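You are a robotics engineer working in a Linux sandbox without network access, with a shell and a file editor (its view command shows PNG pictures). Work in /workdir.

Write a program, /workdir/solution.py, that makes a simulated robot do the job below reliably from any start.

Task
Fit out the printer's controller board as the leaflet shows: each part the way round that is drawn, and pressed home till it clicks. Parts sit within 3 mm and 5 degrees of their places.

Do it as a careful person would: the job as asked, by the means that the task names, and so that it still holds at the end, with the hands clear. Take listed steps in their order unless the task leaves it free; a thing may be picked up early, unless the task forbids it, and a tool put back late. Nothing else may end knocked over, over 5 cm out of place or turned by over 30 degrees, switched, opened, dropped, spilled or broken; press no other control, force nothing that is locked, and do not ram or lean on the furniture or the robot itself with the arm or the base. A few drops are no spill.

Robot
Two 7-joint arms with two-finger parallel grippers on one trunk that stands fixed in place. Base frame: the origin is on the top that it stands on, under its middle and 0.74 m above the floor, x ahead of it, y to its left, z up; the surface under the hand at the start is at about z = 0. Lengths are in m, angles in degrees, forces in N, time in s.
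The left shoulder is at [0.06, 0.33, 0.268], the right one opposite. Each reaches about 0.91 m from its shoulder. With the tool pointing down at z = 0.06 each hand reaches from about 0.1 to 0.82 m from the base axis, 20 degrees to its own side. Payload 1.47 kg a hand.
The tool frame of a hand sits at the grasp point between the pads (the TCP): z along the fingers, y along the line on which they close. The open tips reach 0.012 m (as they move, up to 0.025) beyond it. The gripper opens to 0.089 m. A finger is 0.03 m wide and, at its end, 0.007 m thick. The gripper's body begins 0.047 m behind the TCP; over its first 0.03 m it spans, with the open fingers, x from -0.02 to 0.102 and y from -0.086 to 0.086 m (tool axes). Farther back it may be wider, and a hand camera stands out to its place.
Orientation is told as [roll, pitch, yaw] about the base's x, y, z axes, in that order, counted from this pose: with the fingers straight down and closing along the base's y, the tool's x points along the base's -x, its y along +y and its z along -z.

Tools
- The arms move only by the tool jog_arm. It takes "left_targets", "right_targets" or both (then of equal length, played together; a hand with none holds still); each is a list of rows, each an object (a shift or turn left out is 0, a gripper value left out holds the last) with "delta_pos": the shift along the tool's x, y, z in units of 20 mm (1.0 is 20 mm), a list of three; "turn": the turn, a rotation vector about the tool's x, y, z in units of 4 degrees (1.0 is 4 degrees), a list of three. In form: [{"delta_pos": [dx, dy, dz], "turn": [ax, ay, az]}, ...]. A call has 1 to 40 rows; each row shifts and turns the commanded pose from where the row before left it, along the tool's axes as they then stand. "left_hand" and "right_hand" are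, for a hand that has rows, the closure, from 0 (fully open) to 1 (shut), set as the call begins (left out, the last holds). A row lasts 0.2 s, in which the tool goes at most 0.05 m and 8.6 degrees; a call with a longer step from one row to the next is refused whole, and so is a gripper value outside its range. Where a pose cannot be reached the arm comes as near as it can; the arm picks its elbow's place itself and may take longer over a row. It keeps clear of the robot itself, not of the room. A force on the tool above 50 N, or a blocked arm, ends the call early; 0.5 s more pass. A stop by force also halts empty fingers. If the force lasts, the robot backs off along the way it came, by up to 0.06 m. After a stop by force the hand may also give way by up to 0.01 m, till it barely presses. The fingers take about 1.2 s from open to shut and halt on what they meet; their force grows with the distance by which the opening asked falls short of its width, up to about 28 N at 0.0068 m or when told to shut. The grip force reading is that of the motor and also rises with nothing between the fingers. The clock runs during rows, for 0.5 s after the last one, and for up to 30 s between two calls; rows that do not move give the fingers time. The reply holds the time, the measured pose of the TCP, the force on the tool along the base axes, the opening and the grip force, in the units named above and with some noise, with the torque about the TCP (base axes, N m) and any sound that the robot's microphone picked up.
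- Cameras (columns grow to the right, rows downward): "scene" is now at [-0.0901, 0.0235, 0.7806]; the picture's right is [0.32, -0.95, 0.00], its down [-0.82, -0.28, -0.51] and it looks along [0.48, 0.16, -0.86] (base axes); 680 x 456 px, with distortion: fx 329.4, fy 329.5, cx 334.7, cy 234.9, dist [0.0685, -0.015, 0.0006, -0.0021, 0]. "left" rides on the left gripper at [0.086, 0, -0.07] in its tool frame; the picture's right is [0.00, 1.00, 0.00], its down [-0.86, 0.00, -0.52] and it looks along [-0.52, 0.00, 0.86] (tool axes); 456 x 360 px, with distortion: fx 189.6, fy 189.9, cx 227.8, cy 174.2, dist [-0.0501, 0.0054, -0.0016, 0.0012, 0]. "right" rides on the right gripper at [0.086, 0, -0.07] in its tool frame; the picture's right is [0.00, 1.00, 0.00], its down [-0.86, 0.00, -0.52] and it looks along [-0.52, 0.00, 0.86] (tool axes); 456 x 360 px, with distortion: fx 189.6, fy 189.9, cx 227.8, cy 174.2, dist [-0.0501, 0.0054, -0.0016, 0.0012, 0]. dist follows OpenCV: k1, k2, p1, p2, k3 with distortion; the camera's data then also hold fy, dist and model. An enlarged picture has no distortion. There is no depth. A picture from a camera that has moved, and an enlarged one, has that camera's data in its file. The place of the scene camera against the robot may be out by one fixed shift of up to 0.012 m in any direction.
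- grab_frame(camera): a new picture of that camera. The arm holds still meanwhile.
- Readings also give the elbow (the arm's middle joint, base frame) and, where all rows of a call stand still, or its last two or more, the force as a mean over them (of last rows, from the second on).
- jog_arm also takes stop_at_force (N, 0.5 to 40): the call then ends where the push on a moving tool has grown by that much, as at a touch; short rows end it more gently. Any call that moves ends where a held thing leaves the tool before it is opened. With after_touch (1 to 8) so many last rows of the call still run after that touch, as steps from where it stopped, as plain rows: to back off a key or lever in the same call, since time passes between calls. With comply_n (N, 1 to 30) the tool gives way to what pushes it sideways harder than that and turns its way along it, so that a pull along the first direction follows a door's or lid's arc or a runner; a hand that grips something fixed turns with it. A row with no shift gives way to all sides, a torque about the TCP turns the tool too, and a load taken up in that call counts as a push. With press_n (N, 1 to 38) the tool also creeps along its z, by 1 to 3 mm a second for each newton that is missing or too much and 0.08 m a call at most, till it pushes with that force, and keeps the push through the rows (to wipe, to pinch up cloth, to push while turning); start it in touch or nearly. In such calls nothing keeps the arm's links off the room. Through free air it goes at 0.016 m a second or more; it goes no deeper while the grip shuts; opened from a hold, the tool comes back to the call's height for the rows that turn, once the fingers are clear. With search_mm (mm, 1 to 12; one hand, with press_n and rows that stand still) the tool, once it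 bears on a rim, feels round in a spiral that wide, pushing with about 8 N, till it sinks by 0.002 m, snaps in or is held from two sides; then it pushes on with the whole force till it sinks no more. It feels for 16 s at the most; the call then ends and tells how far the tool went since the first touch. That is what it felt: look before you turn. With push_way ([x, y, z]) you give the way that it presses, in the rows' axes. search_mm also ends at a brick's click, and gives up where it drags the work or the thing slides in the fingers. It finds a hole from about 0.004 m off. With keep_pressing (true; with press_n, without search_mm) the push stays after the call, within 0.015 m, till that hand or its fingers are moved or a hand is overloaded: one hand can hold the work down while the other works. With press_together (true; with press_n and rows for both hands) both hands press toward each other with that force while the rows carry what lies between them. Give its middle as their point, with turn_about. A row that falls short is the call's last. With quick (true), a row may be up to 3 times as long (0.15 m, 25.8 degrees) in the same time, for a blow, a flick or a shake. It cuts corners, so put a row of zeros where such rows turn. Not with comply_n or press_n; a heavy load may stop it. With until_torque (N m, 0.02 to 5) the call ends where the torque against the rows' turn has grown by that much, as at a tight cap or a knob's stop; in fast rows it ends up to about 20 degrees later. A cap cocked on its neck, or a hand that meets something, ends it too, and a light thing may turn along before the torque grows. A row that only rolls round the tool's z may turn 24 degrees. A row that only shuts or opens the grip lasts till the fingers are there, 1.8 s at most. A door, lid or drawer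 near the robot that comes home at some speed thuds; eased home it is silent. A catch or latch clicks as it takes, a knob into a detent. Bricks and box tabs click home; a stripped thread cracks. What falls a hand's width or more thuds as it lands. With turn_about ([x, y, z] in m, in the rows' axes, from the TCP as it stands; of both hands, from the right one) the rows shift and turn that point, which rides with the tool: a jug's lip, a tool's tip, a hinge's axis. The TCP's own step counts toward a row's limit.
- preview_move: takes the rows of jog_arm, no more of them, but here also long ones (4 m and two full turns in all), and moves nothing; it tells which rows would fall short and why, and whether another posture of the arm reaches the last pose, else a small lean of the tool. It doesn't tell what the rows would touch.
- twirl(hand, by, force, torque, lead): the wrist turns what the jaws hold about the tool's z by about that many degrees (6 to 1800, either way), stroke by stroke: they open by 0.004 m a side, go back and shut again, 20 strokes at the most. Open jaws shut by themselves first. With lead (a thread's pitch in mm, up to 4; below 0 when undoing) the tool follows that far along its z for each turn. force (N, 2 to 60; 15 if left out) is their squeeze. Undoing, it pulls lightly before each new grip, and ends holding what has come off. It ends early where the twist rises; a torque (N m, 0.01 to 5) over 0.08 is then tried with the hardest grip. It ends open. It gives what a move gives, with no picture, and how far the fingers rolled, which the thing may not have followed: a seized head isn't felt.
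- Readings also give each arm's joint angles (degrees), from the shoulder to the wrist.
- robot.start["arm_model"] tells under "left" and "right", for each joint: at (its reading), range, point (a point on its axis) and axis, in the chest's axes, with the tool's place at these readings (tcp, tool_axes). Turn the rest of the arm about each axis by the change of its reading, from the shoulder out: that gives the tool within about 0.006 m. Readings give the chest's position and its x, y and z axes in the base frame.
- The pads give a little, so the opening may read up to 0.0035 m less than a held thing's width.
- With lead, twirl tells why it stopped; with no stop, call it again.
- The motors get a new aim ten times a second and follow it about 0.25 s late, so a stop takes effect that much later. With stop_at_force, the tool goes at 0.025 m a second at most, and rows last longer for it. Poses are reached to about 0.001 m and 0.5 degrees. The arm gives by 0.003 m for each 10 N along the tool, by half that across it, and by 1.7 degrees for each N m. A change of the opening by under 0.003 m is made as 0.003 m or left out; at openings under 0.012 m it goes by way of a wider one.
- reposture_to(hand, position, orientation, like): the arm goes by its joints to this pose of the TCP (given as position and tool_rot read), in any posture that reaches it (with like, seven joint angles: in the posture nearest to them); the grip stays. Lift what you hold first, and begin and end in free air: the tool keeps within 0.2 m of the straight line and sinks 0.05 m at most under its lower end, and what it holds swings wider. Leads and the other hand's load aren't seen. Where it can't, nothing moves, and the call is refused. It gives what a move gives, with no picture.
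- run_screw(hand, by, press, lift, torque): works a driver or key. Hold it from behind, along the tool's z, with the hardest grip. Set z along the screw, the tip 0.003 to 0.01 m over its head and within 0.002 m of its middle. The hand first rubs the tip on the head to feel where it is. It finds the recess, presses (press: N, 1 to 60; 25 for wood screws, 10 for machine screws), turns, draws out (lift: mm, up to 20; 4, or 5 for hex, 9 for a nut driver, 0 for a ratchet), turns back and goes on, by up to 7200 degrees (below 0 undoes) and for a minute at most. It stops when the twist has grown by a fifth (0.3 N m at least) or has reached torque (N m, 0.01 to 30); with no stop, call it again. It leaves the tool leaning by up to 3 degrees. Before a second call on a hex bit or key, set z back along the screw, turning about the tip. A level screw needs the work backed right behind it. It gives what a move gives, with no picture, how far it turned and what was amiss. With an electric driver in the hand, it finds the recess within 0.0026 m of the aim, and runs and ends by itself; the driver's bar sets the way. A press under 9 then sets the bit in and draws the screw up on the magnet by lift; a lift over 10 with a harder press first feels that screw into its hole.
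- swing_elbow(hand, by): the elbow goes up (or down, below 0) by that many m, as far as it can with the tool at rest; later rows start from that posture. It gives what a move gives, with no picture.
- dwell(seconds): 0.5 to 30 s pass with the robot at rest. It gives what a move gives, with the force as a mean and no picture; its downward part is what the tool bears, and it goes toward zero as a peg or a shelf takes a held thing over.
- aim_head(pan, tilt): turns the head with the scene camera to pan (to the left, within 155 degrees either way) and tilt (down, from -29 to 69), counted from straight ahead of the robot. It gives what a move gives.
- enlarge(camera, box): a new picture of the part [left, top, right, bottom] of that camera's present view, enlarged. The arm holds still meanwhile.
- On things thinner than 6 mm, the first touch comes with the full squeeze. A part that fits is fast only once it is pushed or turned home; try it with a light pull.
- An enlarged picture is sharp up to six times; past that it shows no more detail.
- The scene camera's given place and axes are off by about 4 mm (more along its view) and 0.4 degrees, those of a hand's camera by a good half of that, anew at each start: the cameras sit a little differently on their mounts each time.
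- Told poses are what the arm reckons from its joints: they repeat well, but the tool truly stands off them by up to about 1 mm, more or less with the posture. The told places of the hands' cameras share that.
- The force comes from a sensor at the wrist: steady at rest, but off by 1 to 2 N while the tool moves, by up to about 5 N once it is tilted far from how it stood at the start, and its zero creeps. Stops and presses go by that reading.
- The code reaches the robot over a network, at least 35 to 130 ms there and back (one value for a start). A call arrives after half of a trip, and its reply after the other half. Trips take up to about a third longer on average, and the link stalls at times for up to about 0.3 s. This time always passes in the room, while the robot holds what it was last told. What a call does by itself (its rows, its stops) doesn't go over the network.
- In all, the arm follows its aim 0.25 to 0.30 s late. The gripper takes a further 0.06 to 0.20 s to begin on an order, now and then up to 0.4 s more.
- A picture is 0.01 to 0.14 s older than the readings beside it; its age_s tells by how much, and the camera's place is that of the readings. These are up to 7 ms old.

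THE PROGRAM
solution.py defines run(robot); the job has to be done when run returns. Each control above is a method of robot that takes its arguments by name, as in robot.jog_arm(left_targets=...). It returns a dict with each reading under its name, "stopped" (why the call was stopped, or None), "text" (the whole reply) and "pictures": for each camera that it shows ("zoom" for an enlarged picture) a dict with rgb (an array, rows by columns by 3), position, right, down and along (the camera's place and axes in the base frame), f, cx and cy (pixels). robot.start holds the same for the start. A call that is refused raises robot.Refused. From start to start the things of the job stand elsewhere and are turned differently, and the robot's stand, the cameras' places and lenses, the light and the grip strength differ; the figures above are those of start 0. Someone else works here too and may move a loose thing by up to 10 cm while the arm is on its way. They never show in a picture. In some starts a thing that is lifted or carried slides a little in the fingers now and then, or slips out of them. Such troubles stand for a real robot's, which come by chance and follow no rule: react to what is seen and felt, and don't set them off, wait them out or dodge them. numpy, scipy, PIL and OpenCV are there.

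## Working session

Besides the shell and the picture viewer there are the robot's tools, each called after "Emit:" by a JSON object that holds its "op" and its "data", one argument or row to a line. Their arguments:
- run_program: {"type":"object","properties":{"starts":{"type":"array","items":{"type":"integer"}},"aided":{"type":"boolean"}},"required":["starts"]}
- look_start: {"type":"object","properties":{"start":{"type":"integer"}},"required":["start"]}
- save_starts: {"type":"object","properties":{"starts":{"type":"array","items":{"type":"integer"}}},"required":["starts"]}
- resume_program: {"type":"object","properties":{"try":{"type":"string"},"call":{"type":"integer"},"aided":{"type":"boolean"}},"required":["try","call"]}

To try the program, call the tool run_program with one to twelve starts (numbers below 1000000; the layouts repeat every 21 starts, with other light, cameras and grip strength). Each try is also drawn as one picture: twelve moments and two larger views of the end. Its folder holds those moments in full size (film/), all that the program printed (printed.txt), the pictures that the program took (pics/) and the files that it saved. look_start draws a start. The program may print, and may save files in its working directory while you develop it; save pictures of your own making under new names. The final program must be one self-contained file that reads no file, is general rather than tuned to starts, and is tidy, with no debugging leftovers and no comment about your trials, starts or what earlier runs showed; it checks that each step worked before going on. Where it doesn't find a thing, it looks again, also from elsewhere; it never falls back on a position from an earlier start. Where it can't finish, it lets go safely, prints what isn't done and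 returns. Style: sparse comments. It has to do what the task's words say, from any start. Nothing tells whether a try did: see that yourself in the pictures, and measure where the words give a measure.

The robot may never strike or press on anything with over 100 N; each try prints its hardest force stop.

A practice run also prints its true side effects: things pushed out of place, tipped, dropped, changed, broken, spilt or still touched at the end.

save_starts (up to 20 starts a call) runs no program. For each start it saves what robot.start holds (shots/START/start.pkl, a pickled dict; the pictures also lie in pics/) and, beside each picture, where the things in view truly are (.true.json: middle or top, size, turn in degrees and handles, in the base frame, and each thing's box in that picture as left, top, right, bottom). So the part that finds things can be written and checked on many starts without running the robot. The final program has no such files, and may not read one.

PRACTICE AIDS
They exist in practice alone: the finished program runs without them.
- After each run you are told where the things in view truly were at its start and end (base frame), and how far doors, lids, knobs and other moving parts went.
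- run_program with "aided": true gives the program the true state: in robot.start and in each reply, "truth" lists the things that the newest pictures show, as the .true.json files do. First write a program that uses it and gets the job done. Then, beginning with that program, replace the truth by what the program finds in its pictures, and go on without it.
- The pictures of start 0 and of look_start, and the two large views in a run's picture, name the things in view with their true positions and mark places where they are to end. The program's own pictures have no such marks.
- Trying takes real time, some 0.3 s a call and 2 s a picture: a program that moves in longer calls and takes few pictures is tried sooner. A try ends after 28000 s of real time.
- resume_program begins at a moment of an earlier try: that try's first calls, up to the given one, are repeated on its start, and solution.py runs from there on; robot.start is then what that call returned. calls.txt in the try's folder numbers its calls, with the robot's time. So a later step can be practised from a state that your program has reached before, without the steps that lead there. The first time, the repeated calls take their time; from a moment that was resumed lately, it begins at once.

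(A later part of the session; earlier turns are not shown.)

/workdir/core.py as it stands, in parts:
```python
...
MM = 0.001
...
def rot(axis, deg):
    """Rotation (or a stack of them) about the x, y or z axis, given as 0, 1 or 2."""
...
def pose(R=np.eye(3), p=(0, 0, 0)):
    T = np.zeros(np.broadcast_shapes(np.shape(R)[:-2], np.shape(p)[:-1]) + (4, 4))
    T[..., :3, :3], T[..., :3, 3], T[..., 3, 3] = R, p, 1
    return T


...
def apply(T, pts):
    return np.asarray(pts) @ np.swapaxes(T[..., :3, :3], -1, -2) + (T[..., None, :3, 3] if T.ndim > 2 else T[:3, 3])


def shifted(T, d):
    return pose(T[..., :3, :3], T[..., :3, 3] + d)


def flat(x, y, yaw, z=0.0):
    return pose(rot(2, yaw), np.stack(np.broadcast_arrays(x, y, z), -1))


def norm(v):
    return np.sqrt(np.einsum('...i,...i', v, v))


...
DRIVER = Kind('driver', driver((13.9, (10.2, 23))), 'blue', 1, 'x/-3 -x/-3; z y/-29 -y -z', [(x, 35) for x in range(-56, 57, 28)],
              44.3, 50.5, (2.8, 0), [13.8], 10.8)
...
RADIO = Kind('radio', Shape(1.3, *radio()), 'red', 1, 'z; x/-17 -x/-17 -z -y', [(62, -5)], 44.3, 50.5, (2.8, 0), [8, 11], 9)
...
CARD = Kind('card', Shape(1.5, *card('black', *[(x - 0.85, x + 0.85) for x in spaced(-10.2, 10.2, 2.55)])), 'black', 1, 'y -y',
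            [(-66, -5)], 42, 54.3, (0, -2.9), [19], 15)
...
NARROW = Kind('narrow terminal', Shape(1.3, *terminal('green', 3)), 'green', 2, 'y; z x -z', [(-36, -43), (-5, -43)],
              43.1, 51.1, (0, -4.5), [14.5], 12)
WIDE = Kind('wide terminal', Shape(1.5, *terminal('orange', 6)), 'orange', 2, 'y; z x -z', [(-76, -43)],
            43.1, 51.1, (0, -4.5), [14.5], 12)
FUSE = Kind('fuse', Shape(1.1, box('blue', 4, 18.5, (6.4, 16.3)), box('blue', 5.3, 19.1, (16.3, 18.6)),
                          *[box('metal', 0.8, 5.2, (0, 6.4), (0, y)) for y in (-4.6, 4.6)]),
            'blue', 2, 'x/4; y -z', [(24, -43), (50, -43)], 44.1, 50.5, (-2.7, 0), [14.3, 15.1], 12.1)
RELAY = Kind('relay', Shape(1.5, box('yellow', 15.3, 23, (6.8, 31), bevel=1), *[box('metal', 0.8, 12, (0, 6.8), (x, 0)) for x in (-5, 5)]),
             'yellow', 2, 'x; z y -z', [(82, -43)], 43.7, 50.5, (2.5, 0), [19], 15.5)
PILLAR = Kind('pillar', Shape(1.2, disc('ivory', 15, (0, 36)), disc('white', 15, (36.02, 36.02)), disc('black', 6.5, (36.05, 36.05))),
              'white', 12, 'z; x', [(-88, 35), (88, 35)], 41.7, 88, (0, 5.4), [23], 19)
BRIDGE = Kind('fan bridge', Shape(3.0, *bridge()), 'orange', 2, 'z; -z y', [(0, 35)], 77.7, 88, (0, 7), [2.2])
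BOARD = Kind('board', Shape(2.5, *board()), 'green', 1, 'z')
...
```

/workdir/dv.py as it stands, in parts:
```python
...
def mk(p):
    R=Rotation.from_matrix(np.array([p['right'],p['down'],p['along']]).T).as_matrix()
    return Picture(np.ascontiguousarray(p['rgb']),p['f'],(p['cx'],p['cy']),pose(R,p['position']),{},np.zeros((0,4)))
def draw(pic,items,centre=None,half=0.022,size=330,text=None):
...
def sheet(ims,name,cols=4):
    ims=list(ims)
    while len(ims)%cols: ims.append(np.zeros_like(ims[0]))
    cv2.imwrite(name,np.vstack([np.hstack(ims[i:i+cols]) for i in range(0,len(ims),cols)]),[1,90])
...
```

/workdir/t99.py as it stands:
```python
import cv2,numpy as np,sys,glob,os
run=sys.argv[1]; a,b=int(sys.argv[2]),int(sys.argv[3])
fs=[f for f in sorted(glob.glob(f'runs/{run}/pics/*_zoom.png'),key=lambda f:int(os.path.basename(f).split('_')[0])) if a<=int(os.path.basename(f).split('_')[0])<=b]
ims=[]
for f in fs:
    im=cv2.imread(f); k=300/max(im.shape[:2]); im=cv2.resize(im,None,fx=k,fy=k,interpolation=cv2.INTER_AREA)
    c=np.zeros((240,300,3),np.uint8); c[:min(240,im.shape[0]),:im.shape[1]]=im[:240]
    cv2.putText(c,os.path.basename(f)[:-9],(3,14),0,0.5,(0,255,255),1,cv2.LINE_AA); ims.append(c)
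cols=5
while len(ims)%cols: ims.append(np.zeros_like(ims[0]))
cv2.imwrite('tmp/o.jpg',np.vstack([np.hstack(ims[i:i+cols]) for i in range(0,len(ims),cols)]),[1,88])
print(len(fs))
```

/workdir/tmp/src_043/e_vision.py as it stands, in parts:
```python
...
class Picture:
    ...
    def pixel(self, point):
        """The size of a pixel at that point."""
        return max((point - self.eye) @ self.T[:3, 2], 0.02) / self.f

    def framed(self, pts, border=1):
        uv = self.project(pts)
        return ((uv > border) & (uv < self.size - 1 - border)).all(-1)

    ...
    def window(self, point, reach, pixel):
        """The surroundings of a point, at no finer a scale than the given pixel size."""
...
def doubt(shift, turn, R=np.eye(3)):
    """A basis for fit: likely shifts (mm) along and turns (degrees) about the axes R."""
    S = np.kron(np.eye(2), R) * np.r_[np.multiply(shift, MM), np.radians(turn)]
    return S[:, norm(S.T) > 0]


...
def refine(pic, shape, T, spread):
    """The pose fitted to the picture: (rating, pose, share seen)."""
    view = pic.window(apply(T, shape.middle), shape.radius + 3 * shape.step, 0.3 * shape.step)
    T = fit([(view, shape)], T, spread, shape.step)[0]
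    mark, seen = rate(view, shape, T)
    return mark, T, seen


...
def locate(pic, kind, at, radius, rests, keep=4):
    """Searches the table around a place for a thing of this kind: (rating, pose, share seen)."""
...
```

View /workdir/tmp/o.jpg

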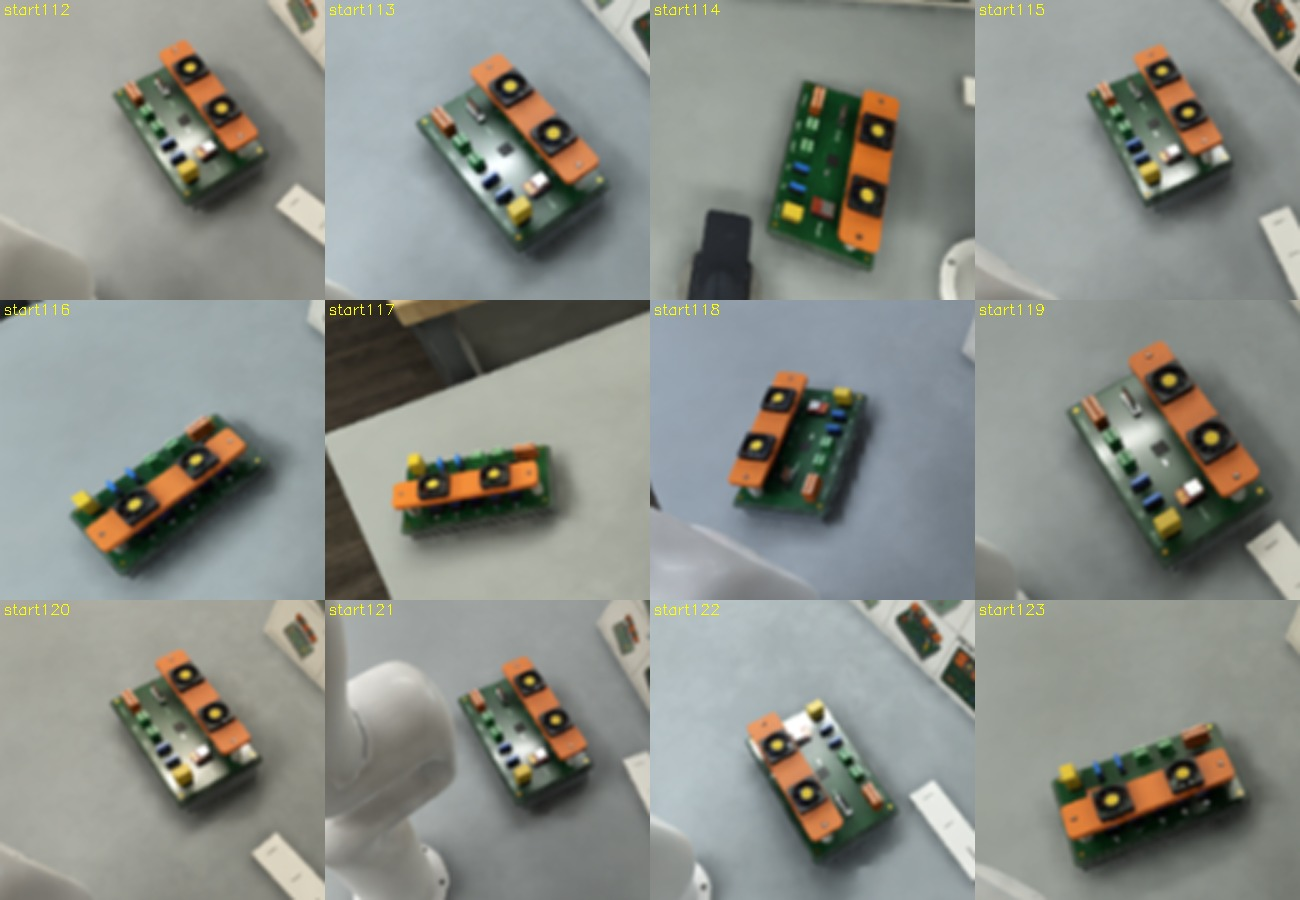

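```bash
cd /workdir && cat > tmp/chk43.py <<'E'
import numpy as np
from dv import *
D={
112:"b .365 .242 -135;p .327 .154 .06 0;p .453 .278 .06 0;y .277 .215 .06 44;d .37 .197 .056 -135;d .43 .256 .056 -136;w .389 .325 .054 -136;d .35 .177 .056 -135;d .39 .216 .056 -135;f .3 .237 .054 45;f .318 .255 .054 -136;r .316 .203 .053 -136;d .41 .236 .056 -135;n .361 .297 .054 -135;n .339 .276 .054 -136;c .409 .291 .058 -135",
113:"b .345 .203 -131;p .315 .113 .06 0;p .431 .246 .06 0;y .26 .169 .06 -132;d .335 .137 .056 -131;d .372 .18 .056 -131;w .364 .288 .054 49;d .391 .201 .056 -131;d .409 .222 .056 -131;f .298 .213 .054 -131;f .281 .193 .054 49;r .3 .161 .052 -131;d .354 .159 .056 -131;n .317 .235 .054 49;n .338 .258 .054 49;c .386 .255 .058 -131",
114:"b .171 -.131 170;p .252 -.182 .06 0;y .097 -.076 .06 -10;d .11 -.158 .056 170;d .138 -.162 .056 171;w .253 -.103 .054 -10;d .165 -.167 .056 170;d .221 -.176 .056 170;f .155 -.086 .053 169;f .129 -.082 .054 170;r .111 -.115 .053 171;n .183 -.091 .054 171;n .214 -.096 .054 170;c .237 -.138 .058 170;g .165 -.167 .087 -10",
115:"b .409 .296 -139;p .366 .212 .06 0;p .5 .327 .06 0;y .32 .274 .059 -139;d .391 .232 .056 -139;d .412 .251 .056 -139;w .439 .378 .054 -139;d .454 .288 .056 -139;d .475 .306 .056 -139;f .344 .295 .053 -138;f .363 .312 .053 -140;r .359 .26 .052 -139;d .433 .269 .056 -139;n .385 .331 .054 -139;n .409 .352 .054 -139;c .456 .343 .059 -140",
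116:"b .362 .458 135;p .274 .494 .06 0;p .398 .37 .06 0;y .333 .545 .059 -45;d .356 .412 .056 135;d .336 .432 .056 135;w .445 .434 .054 135;d .297 .472 .056 135;d .376 .392 .056 135;f .374 .504 .053 -45;f .356 .522 .054 -46;r .322 .506 .052 135;d .316 .452 .056 135;n .395 .484 .054 135;n .417 .462 .054 135;c .411 .414 .058 135",
117:"b .464 .572 114;p .468 .477 .06 0;p .395 .637 .06 0;y .469 .664 .059 -66;d .454 .506 .056 114;d .42 .582 .056 114;w .533 .519 .054 114;d .443 .531 .056 114;d .408 .608 .056 114;f .482 .634 .054 -66;f .492 .611 .053 -65;r .444 .631 .052 114;d .431 .557 .056 114;n .504 .584 .054 114;n .517 .556 .054 114;c .495 .513 .058 115",
118:"b .351 .411 2;p .262 .444 .06 0;p .438 .451 .06 0;y .435 .373 .06 -178;d .406 .449 .056 2;d .322 .446 .056 2;w .277 .367 .054 2;d .378 .448 .056 2;d .294 .445 .056 2;f .403 .371 .054 -179;f .377 .37 .054 -178;r .413 .408 .052 2;d .35 .447 .056 2;n .317 .368 .054 -178;n .348 .369 .054 -178;c .285 .405 .058 1",
119:"b .278 .19 -136;p .366 .226 .06 0;p .24 .102 .06 0;y .189 .162 .059 -136;d .323 .184 .056 -136;d .283 .144 .056 -136;w .302 .273 .054 -136;d .263 .125 .056 -135;d .303 .164 .056 -136;f .231 .203 .054 -135;f .212 .185 .054 -136;r .229 .151 .052 -136;d .343 .203 .056 -136;n .252 .223 .054 44;n .274 .245 .054 45;c .322 .239 .058 -135",
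120:"b .403 .276 -135;p .491 .312 .06 0;p .366 .188 .06 0;y .315 .248 .059 -135;d .428 .251 .056 -135;d .468 .29 .056 -135;w .427 .359 .054 45;d .448 .27 .056 -135;d .408 .231 .056 -135;f .356 .289 .054 -136;f .338 .27 .053 -135;r .355 .236 .053 -135;d .389 .211 .056 -135;n .377 .309 .054 45;n .398 .331 .054 -135;c .446 .325 .058 -134",
121:"b .34 .281 -127;p .317 .189 .06 0;p .422 .33 .06 0;y .258 .24 .059 53;d .352 .237 .056 -127;d .386 .282 .056 -126;w .352 .367 .054 -127;d .369 .259 .056 -127;d .335 .214 .056 -127;f .276 .266 .053 -127;f .292 .287 .054 53;r .298 .235 .052 -127;d .402 .304 .056 -127;n .309 .31 .054 54;n .328 .335 .054 53;c .376 .336 .058 -128",
122:"b .258 .166 43;p .169 .133 .06 0;y .347 .19 .059 -136;d .254 .211 .057 42;d .213 .173 .056 43;w .23 .083 .054 43;d .192 .154 .056 43;d .275 .23 .056 42;f .304 .151 .054 42;f .323 .169 .053 -136;r .308 .203 .052 42;d .234 .192 .056 43;n .26 .11 .054 42;n .283 .131 .054 42;c .212 .118 .058 42;g .234 .192 .087 43",
123:"b .335 .347 126;p .358 .255 .06 0;y .32 .438 .059 -54;d .339 .281 .056 126;d .289 .348 .057 127;w .414 .311 .054 126;d .323 .303 .056 126;d .306 .326 .056 126;f .339 .412 .054 -54;f .354 .391 .054 -54;r .303 .401 .052 126;d .273 .371 .056 126;n .39 .343 .054 126;n .372 .368 .054 126;c .377 .297 .058 127;g .306 .326 .087 127"}
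K=dict(p=PILLAR,y=RELAY,d=DRIVER,w=WIDE,f=FUSE,r=RADIO,n=NARROW,c=CARD,g=BRIDGE)
bm=BOARD.shape.middle
for s,t in D.items():
    it=[x.split() for x in t.split(';')]; b=[float(v) for v in it[0][1:]]
    B=flat(b[0],b[1],b[2]); B=shifted(B,-B[:3,:3]@(bm*(1,1,0)))
    worst=(0,''); wa=0
    for k,*v in it[1:]:
        v=np.array(v,float); kind=K[k]
        e=min(norm(apply(B@seat,kind.shape.middle)-v[:3]) for seat in kind.seats)*1000
        per=360/kind.turns; a=0 if k=='p' else abs((v[3]-b[2]+per/2)%per-per/2)
        worst=max(worst,(round(e,1),kind.name)); wa=max(wa,a)
    print(s,len(it)-1,'parts listed; worst mm',worst,'worst deg',wa)
E
OMP_NUM_THREADS=1 PYTHONPATH=$PYTHONPATH:. python tmp/chk43.py
```

```text
112 15 parts listed; worst mm (np.float64(1.8), 'pillar') worst deg 1.0
113 15 parts listed; worst mm (np.float64(1.9), 'pillar') worst deg 1.0
114 14 parts listed; worst mm (np.float64(2.3), 'driver') worst deg 1.0
115 15 parts listed; worst mm (np.float64(1.7), 'pillar') worst deg 1.0
116 15 parts listed; worst mm (np.float64(2.1), 'fuse') worst deg 1.0
117 15 parts listed; worst mm (np.float64(1.7), 'pillar') worst deg 1.0
118 15 parts listed; worst mm (np.float64(2.3), 'relay') worst deg 1.0
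119 15 parts listed; worst mm (np.float64(2.0), 'relay') worst deg 1.0
120 15 parts listed; worst mm (np.float64(1.8), 'radio') worst deg 1.0
121 15 parts listed; worst mm (np.float64(2.2), 'relay') worst deg 1.0
122 15 parts listed; worst mm (np.float64(1.8), 'wide terminal') worst deg 1.0
123 15 parts listed; worst mm (np.float64(2.0), 'driver') worst deg 1.0
```

```bash
cd /workdir && python - <<'E'
import cv2,numpy as np
ims=[cv2.imread(f'runs/043_start{s}/film.png') for s in (116,123)]
print(ims[0].shape)
cv2.imwrite('tmp/o.jpg',np.vstack([im[600:] for im in ims]),[1,90])
E
awk '{print $1,$2,$4}' runs/043_start123/calls.txt | awk '{d=$2-t; t=$2; if ($3=="aim_head"||d>12) print $0, "dt="d}' | head -30; cat runs/043_start123/printed.txt; head -3 runs/043_start123/calls.txt; grep -i "stop\|force" runs/043_start123/calls.txt | head
```

```text
(1000, 1280, 3)
12 20.1 aim_head dt=1.2
22 51.9 reposture_to dt=31
244 418.7 reposture_to dt=29.7
439 735.5 reposture_to dt=32.2
623 1038.9 reposture_to dt=32.2
644 1091.8 reposture_to dt=32.1
665 1143.7 reposture_to dt=31.2
All parts are fitted.
1 2.2 s jog_arm
2 4.4 s jog_arm
3 4.5 s enlarge
```

View /workdir/tmp/o.jpg

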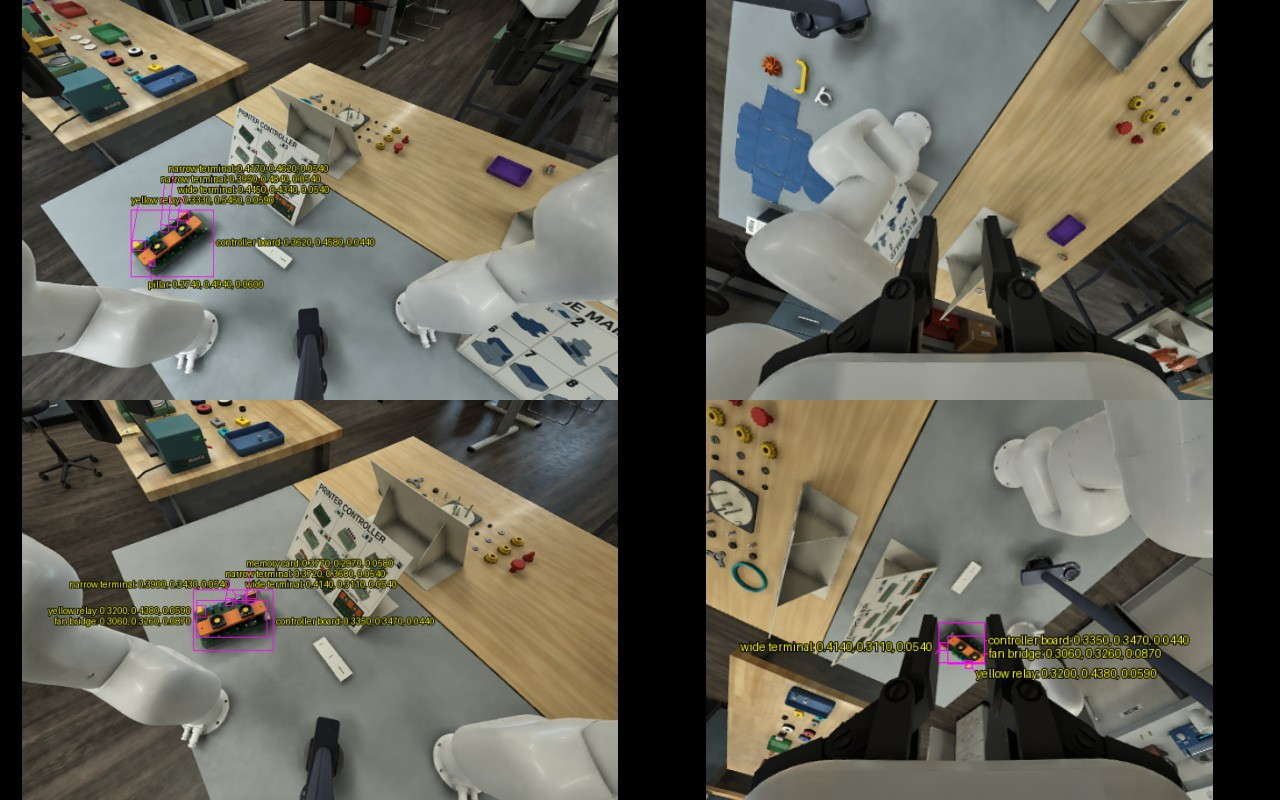

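```bash
cd /workdir && awk '{print $1,$2,$4}' runs/043_start123/calls.txt | awk '{ if ($3!=p) { if (p=="jog_arm" && n>=11) print "jogs",s,n,t0; s=$1; t0=$2; n=0; p=$3 } n++ }'; python - <<'E'
import glob,os
n=0
for l in open('runs/043_start123/calls.txt'):
    if 'enlarge' in l: n+=1; c=int(l.split()[0]); 
    if int(l.split()[0]) in (600,690): print(l.split()[0], n, sorted(int(os.path.basename(f).split('_')[0]) for f in glob.glob('runs/043_start123/pics/*_zoom.png'))[n])
E
python t99.py 043_start123 670 790
```

```text
jogs 343 11 564.7
jogs 428 11 686.2
jogs 596 11 972.1
jogs 703 11 1190.1
jogs 715 11 1212.1
600 160 667
690 196 751
42
```

View /workdir/tmp/o.jpg

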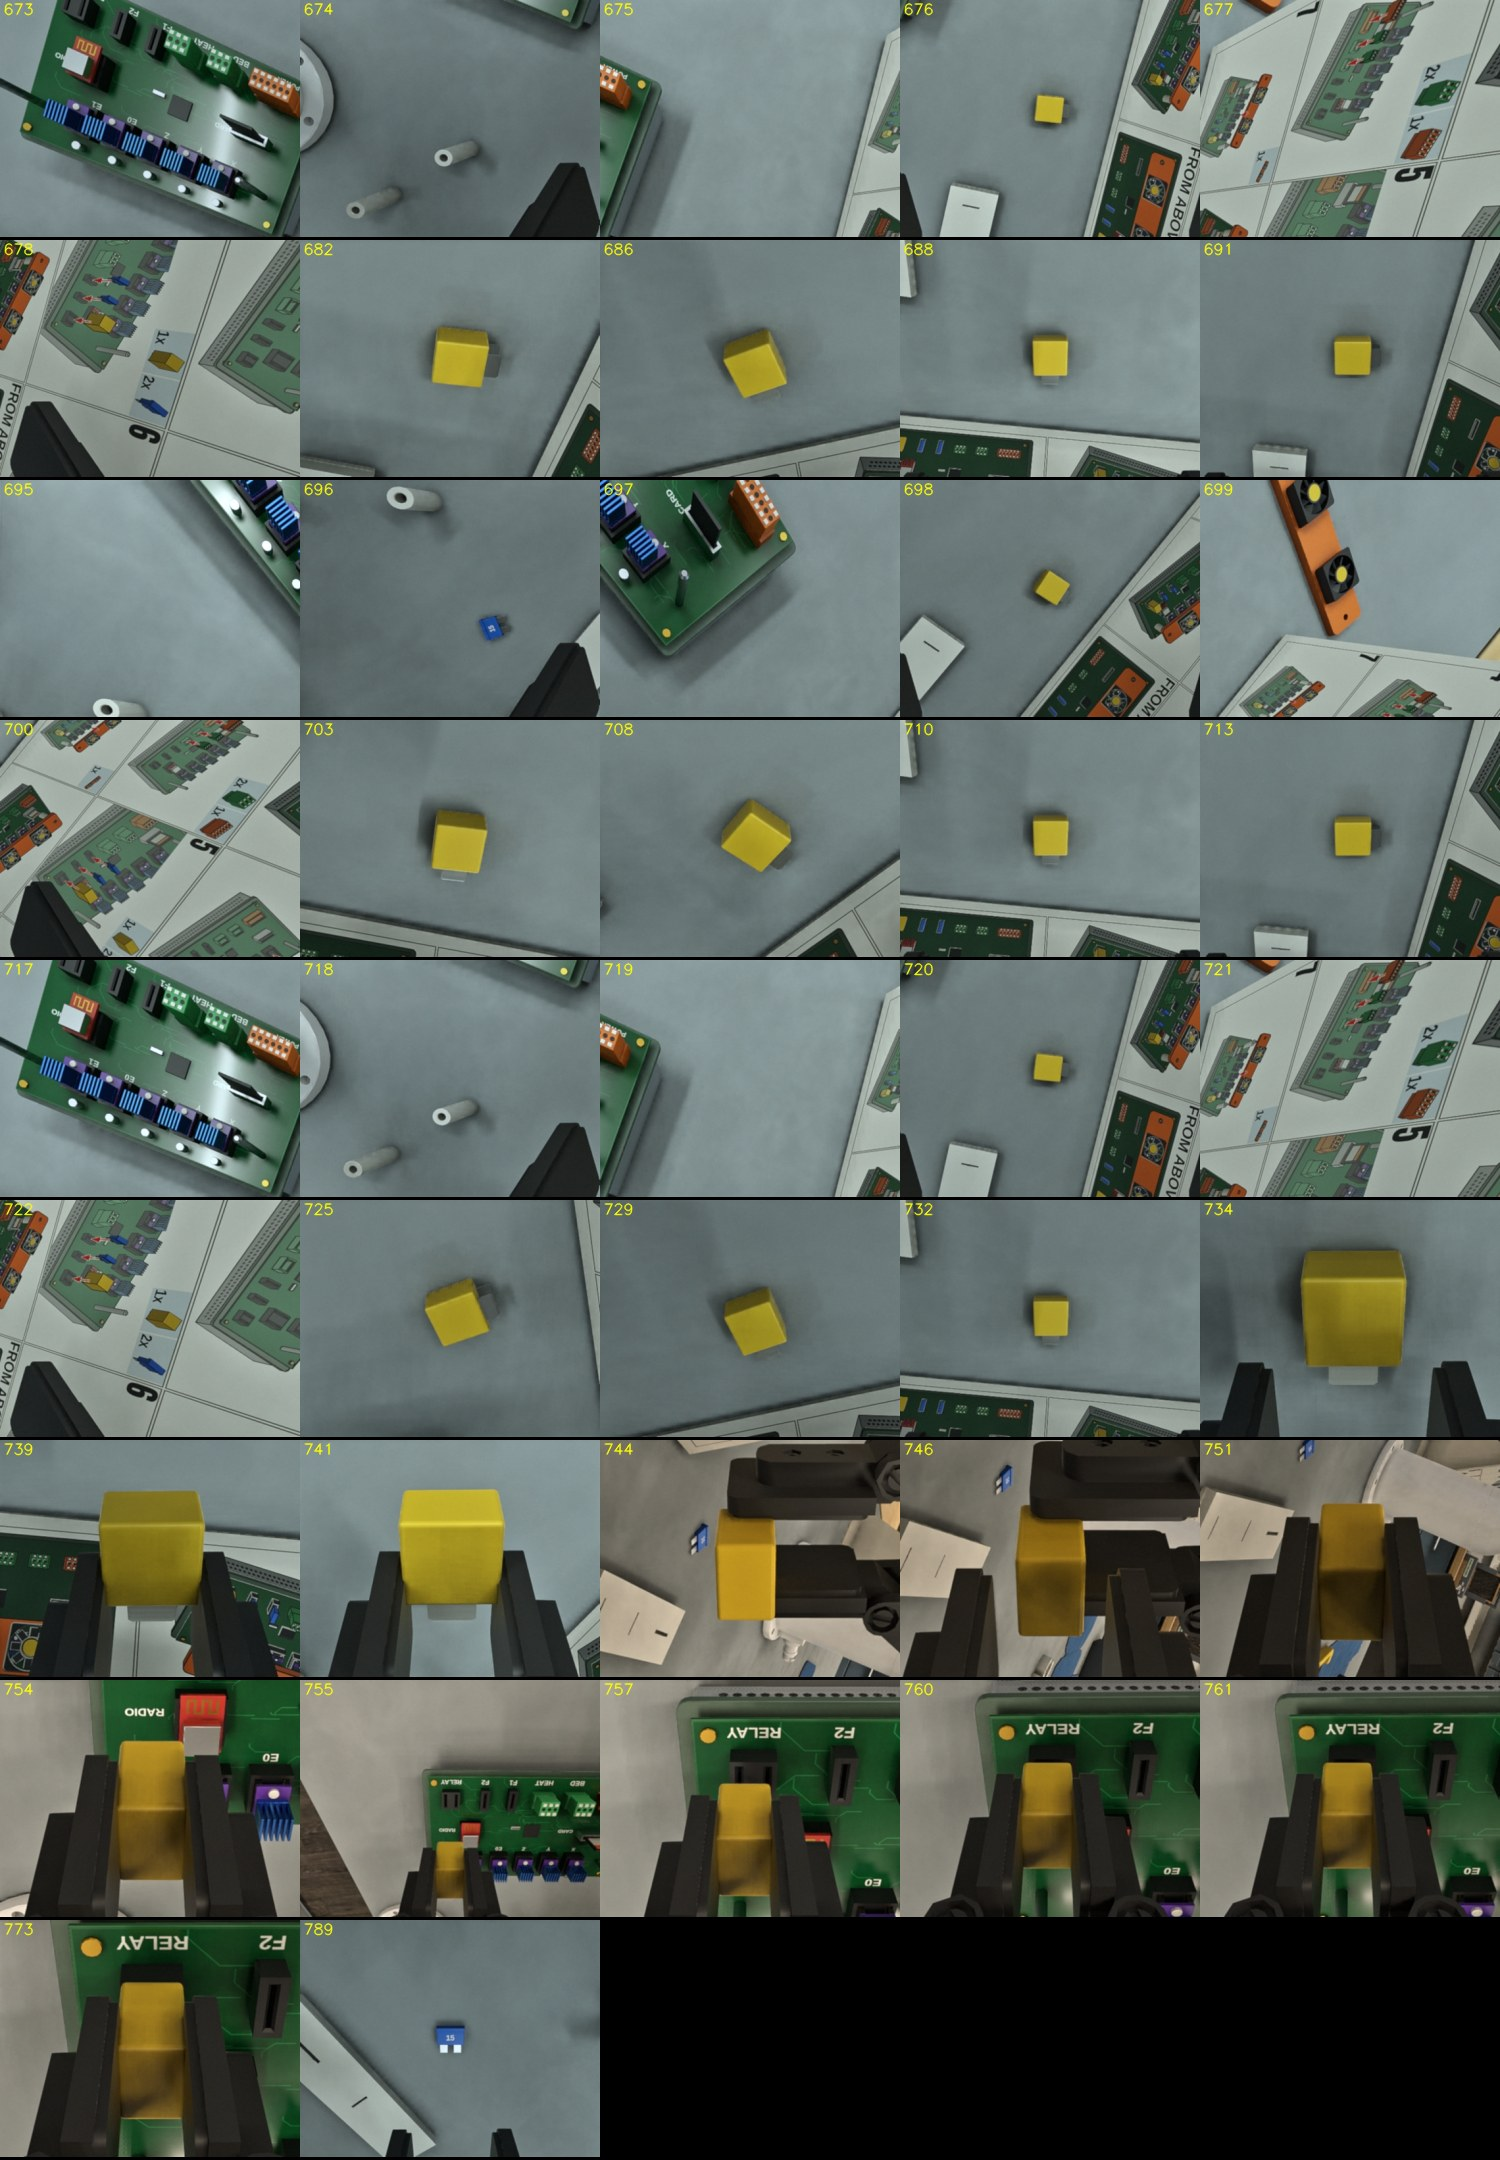

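```bash
cd /workdir && sed -n '/^def locate/,/^def sweep/p' src/e_vision.py; sed -n '/^def rate/,/^def /p' src/e_vision.py; grep -n "^def \|^class " src/e_vision.py; sed -n 1,40p src/d_things.py; grep -n "metal" src/*.py | cut -c1-200
```

```text
def locate(pic, kind, at, radius, rests, keep=4):
    """Searches the table around a place for a thing of this kind: (rating, pose, share seen)."""
    shape = kind.shape
    step = max(0.9 * shape.rough.step, 1.2 * pic.pixel(at))
    starts = shortlist(pic, shape.rough, turned(kind, at, rests, step), disc_of_shifts(radius, step), keep)
    if shape.rough is not shape:
        near = disc_of_shifts(1.2 * step, 0.9 * shape.step)
        starts = [shortlist(pic, shape, spun(T, shape, (-5, -2.5, 0, 2.5, 5)), near, 1)[0] for T in starts]
    spread = doubt((5, 5, 0.5 + pic.pixel(at) / MM), (0.5, 0.5, 10))
    return max((refine(pic, shape, T, spread) for T in starts), key=lambda t: t[0])


def sweep(pic, kind, at, radius):
def rate(pic, shape, T):
    """How well the picture bears out the shape at T, and how much of it is in view."""
    pts, layer, weight = samples(pic, shape, T)
    clear = pic.shows(pts)
    return read(pic, pts[clear], layer[clear])[0] @ weight[clear], weight[clear].sum() / (weight.sum() + 1e-9)


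def slide(pic, shape, T, shifts):
5:def ramp(v, lo, hi):
9:def tints_of(rgb):
30:class Picture:
143:def samples(pic, shape, T):
152:def read(pic, pts, layer, shifts=np.zeros((1, 3))):
161:def rate(pic, shape, T):
168:def slide(pic, shape, T, shifts):
179:def fit(views, T, spread, slack, prior=None):
215:def nearest_edges(pic, uv, normal, width):
231:def doubt(shift, turn, R=np.eye(3)):
237:def shortlist(pic, shape, guesses, shifts, keep, step=0.0):
249:def refine(pic, shape, T, spread):
257:def likeness(pic, kind, T):
268:def swung(T, shape, turns):
274:def spun(T, shape, yaws):
278:def stitch(pics):
291:def disc_of_shifts(radius, step):
297:def turned(kind, at, rests, step):
304:def locate(pic, kind, at, radius, rests, keep=4):
316:def sweep(pic, kind, at, radius):
327:def comb(pic, kind, at, half, keep):
334:def tumble(pic, shape, starts):
345:def gauge(pics, kind, at):
360:def hints(pic, kind, at, radius):


# ---------------------------------------------------------------- the things of the job

def headers(gauge):
    pins = [box('gold', 0.9, 0.9, (0, 6.3), (x, (i - 3.5) * 2.54)) for x in (-gauge, gauge) for i in range(8)]
    return pins + [box('black', 2.5, 20.3, (6.3, 8.6), (x, 0)) for x in (-gauge, gauge)]


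def driver(*heat_sink):
    return Shape(1.3, *headers(6.35), box('purple', 15.2, 20.4, (8.6, 10.2)), disc('metal', 4.3, (10.2, 11.9), (0, -7)),
                 *[box('blue', x, (-3.1, 9.9), z) for x, z in heat_sink])


def radio():
    return [*headers(7.6), box('red', 17.9, (-16.1, 11.9), (8.6, 10.2)), box('metal', 14.6, (-4.6, 10.3), (10.2, 15.2))]


def card(body, *contacts):
    label = [box(colour, 19, (-1.07, -1.07), z) for colour, z in (('white', (13.2, 24.1)), ('orange', (24.1, 29.4)))]
    return [box(body, 24, 2.1, (0, 32)), *label, *[box('gold', x, (1.07, 1.07), (0.7, 6)) for x in contacts]]


def terminal(colour, poles):
    width = 5.08 * poles
    levers = [box('metal', 3, 2.6, (21.4, 22.2), (x, y)) for x in spaced(-width / 2, width / 2, 5.08) for y in (-4.4, 4.4)]
    return [box(colour, width - 1.3, 8, (0, 7.5), bevel=(0.6, 0.6, 0)), box(colour, width + 0.9, 14, (7.5, 21.4), bevel=0.6), *levers]


def socket(colour, at, size, top, mouth, slots=(0,)):
    return [box(colour, *size, (PCB, top), at)] + [box('black', *mouth, (top + 0.02,) * 2, (at[0] + x, at[1])) for x in slots]


def board():
    solids = [box('metal', 210, 122.5, (0, 30.9)), box('metal', 221, 133, (30.9, 33.4), bevel=(0, 0, 6)),
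              box('lacquer', 212.4, 126.2, (PCB - 1.6, PCB)), box('black', 15.6, 15.6, (PCB, 43.7), (-4, -5)),
              box('metal', 9.4, 3.9, (PCB, 43.6), (14.3, -8.7))]
    for x in range(-56, 57, 28):
        solids += socket('black', (x, 35), (19.4, 24.3), 50.5, (2.7, 20.5), (-6.35, 6.35))
        solids.append(disc('metal', 6.3, (PCB, 48), (x, 55)))
src/c_shapes.py:7:COLOURS = list(HUES) + ['black', 'white', 'metal', 'ivory', 'lacquer', 'gloss']
src/d_things.py:11:    return Shape(1.3, *headers(6.35), box('purple', 15.2, 20.4, (8.6, 10.2)), disc('metal', 4.3, (10.2, 11.9), (0, -7)),
src/d_things.py:16:    return [*headers(7.6), box('red', 17.9, (-16.1, 11.9), (8.6, 10.2)), box('metal', 14.6, (-4.6, 10.3), (10.2, 15.2))]
src/d_things.py:26:    levers = [box('metal', 3, 2.6, (21.4, 22.2), (x, y)) for x in spaced(-width / 2, width / 2, 5.08) for y in (-4.4, 4.4)]
src/d_things.py:35:    solids = [box('metal', 210, 122.5, (0, 30.9)), box('metal', 221, 133, (30.9, 33.4), bevel=(0, 0, 6)),
src/d_things.py:37:              box('metal', 9.4, 3.9, (PCB, 43.6), (14.3, -8.7))]
src/d_things.py:40:        solids.append(disc('metal', 6.3, (PCB, 48), (x, 55)))
src/d_things.py:42:    solids += socket('metal', (-66, -5), (29.7, 7.9), 54.3, (25.6, 3.5))
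src/d_things.py:123:                          *[box('metal', 0.8, 5.2, (0, 6.4), (0, y)) for y in (-4.6, 4.6)]),
src/d_things.py:125:RELAY = Kind('relay', Shape(1.5, box('yellow', 15.3, 23, (6.8, 31), bevel=1), *[box('metal', 0.8, 12, (0, 6.8), (x, 0)) for x in (-5, 5)]),
```

```bash
cd /workdir && python build.py && sed -n 9,28p src/e_vision.py; sed -n 143,166p src/e_vision.py; sed -n 237,256p src/e_vision.py; cat > t101.py <<'E'
from dv import *
def load(f):
    d=json.load(open(f)); d['rgb']=cv2.imread(f[:-5]+'.png')[...,::-1]; return mk(d)
import sys
run='043_start123'; at=np.array([0.415,0.093,0])
fs=sorted(glob.glob(f'runs/{run}/pics/*_zoom.json'),key=lambda f:int(os.path.basename(f).split('_')[0]))
ims=[]
for f in fs:
    n=int(os.path.basename(f).split('_')[0])
    if not 655<=n<=734: continue
    pic=load(f)
    if not pic.framed(at,30) or pic.pixel(at)>0.6*MM: continue
    mark,T,seen=locate(pic,RELAY,at,0.03,RELAY.usual,4)
    view=pic.window(apply(T,RELAY.shape.middle),0.04,0.5*MM)
    body=T@pose(p=0.0189*Z); c=body[:3,3]
    res=[]
    for k in range(4):
        Tk=pose(rot(2,90*k),c)@shifted(T,-c)
        m,Tk,_=refine(pic,RELAY.shape,Tk,doubt((5,5,0.7),(0.5,0.5,10)))
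        res.append((int(np.degrees(np.arctan2(-Tk[1,2],-Tk[0,2]))%360),round(float(m),2)))
    print(n,'px',round(pic.pixel(at)*1000,2),'best',round(mark,2),res[0][0],sorted(res))
    ims.append(draw(pic,[(RELAY.shape,T)],half=0.028,size=250,text=str(n)))
sheet(ims,'tmp/o.jpg',6)
E
OMP_NUM_THREADS=1 timeout 500 python t101.py
```

```text
def tints_of(rgb):
    """How much each pixel speaks for each colour, from -1 to 1."""
    rgb = rgb.astype(np.float32)
    top, low = (functools.reduce(pick, cv2.split(rgb)) for pick in (np.maximum, np.minimum))
    plain = rgb[(top - low < 0.2 * top) & (top > 60)]
    grey = np.median(plain, 0) if len(plain) > 0.15 * top.size else np.full(3, 130, np.float32)
    rgb = rgb * (grey.mean() / grey)
    hue, sat, top = cv2.split(cv2.cvtColor(rgb, cv2.COLOR_RGB2HSV))
    vivid, light = ramp(sat * top / (top + 25), 0.08, 0.28), top / grey.mean()
    glare = ramp(light, 1.05, 1.15) * ramp(top, 190, 240) * (1 - vivid)
    out = [2 * vivid * ramp(180 - np.abs(np.abs(hue - h) - 180), 1.5 * w, 0.7 * w) - 1 + 0.9 * glare for h, w in HUES.values()]
    out.append(2 * ramp(top / max(grey.mean(), 130), 0.75, 0.45) * ramp(sat * top, 45, 22) - 1)
    bright = min(1.25, 250 / grey.mean())
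    out.append((1 - vivid) * (ramp(light, 1.02, max(bright, 1.1)) + 0.9) - 0.9 - 0.8 * ramp(light, 0.6, 0.35))
    out.append(0.6 * ramp(np.abs(np.log(light + 1e-3)), 0.12, 0.4) * (1 - vivid) - 0.8 * vivid)
    out.append(out[-1] - 1.2 * ramp(light, 0.55, 0.35))
    out.append(1.3 * ramp(sat, 0.04, 0.14) * ramp(np.abs(hue - 125), 60, 40) - 0.3 + 0.3 * glare)
    out.append(np.maximum(out[len(HUES)], 0.2 - 1.2 * np.maximum(vivid, ramp(light, 0.9, 1.3))))
    return np.array(out, np.float32)

def samples(pic, shape, T):
    """Points of the shape that face the camera, the map of evidence that each is read from, and their weights."""
    pts, _, normal, length = pic.outline(shape, T)
    spots, area, colour = shape.surface(apply(inv(T), pic.eye))
    way = np.round(np.arctan2(normal[:, 1], normal[:, 0]) / np.pi * 8).astype(int) % 8 + len(COLOURS)
    weight = np.r_[length * shape.step / shape.radius / 6, area / shape.radius ** 2 / 1.5]
    return np.vstack([pts, apply(T, spots)]), np.r_[way, colour], weight


def read(pic, pts, layer, shifts=np.zeros((1, 3))):
    R = pic.T[:3, :3].astype(np.float32)
    c = (np.float32(pts - pic.eye) @ R).T[:, None] + (np.float32(shifts) @ R).T[:, :, None]
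    u, v = (np.clip(c[i] / np.maximum(c[2], 1e-3) * pic.f + (pic.centre[i] + 1.5), 0, pic.size[i] + 1).astype(np.int32)
            for i in (0, 1))
    cues = pic.evidence()
    return cues.take((np.int32(layer) * cues.shape[1] + v) * cues.shape[2] + u)


def rate(pic, shape, T):
    """How well the picture bears out the shape at T, and how much of it is in view."""
    pts, layer, weight = samples(pic, shape, T)
    clear = pic.shows(pts)
    return read(pic, pts[clear], layer[clear])[0] @ weight[clear], weight[clear].sum() / (weight.sum() + 1e-9)

def shortlist(pic, shape, guesses, shifts, keep, step=0.0):
    """The best few distinct poses among the guesses and their shifts, which are a step apart."""
    mid = apply(guesses[0], shape.middle)
    view = pic.window(mid, shape.radius + norm(shifts).max(), 0.75 * max(step, shape.step))
    view.blank(mid[2])
    best = []
    for _, T in sorted((slide(view, shape, T, shifts) for T in guesses), key=lambda t: -t[0]):
        if len(best) < keep and all(angle(T, S) > 15 or gap(T, S) > shape.radius / 2 for S in best):
            best.append(T)
    return best


def refine(pic, shape, T, spread):
    """The pose fitted to the picture: (rating, pose, share seen)."""
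    view = pic.window(apply(T, shape.middle), shape.radius + 3 * shape.step, 0.3 * shape.step)
    T = fit([(view, shape)], T, spread, shape.step)[0]
    mark, seen = rate(view, shape, T)
    return mark, T, seen


667 px 0.48 best 1.42 232 [(52, 1.28), (142, 1.3), (232, 1.43), (322, 1.43)]
669 px 0.47 best 1.71 322 [(52, 1.06), (142, 1.48), (232, 1.23), (322, 1.7)]
682 px 0.33 best 1.62 322 [(52, 1.02), (142, 1.54), (232, 1.26), (322, 1.63)]
686 px 0.33 best 1.56 322 [(52, 1.28), (142, 1.37), (232, 1.43), (322, 1.57)]
688 px 0.48 best 1.45 232 [(52, 1.34), (142, 1.29), (232, 1.45), (322, 1.37)]
691 px 0.47 best 1.67 322 [(52, 1.06), (142, 1.48), (232, 1.23), (322, 1.68)]
703 px 0.33 best 1.47 232 [(52, 1.29), (143, 1.27), (232, 1.45), (323, 1.45)]
708 px 0.33 best 1.67 322 [(52, 1.17), (142, 1.45), (232, 1.37), (322, 1.67)]
710 px 0.48 best 1.41 232 [(52, 1.32), (142, 1.31), (232, 1.41), (322, 1.38)]
713 px 0.47 best 1.7 322 [(52, 1.05), (142, 1.5), (232, 1.24), (322, 1.7)]
725 px 0.33 best 1.67 321 [(50, 1.13), (141, 1.45), (230, 1.36), (321, 1.67)]
729 px 0.34 best 1.56 322 [(52, 1.27), (142, 1.38), (232, 1.42), (322, 1.56)]
732 px 0.48 best 1.4 232 [(52, 1.29), (142, 1.3), (232, 1.4), (322, 1.38)]
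734 px 0.17 best 1.52 323 [(52, 1.29), (143, 1.18), (232, 1.35), (323, 1.56)]
```

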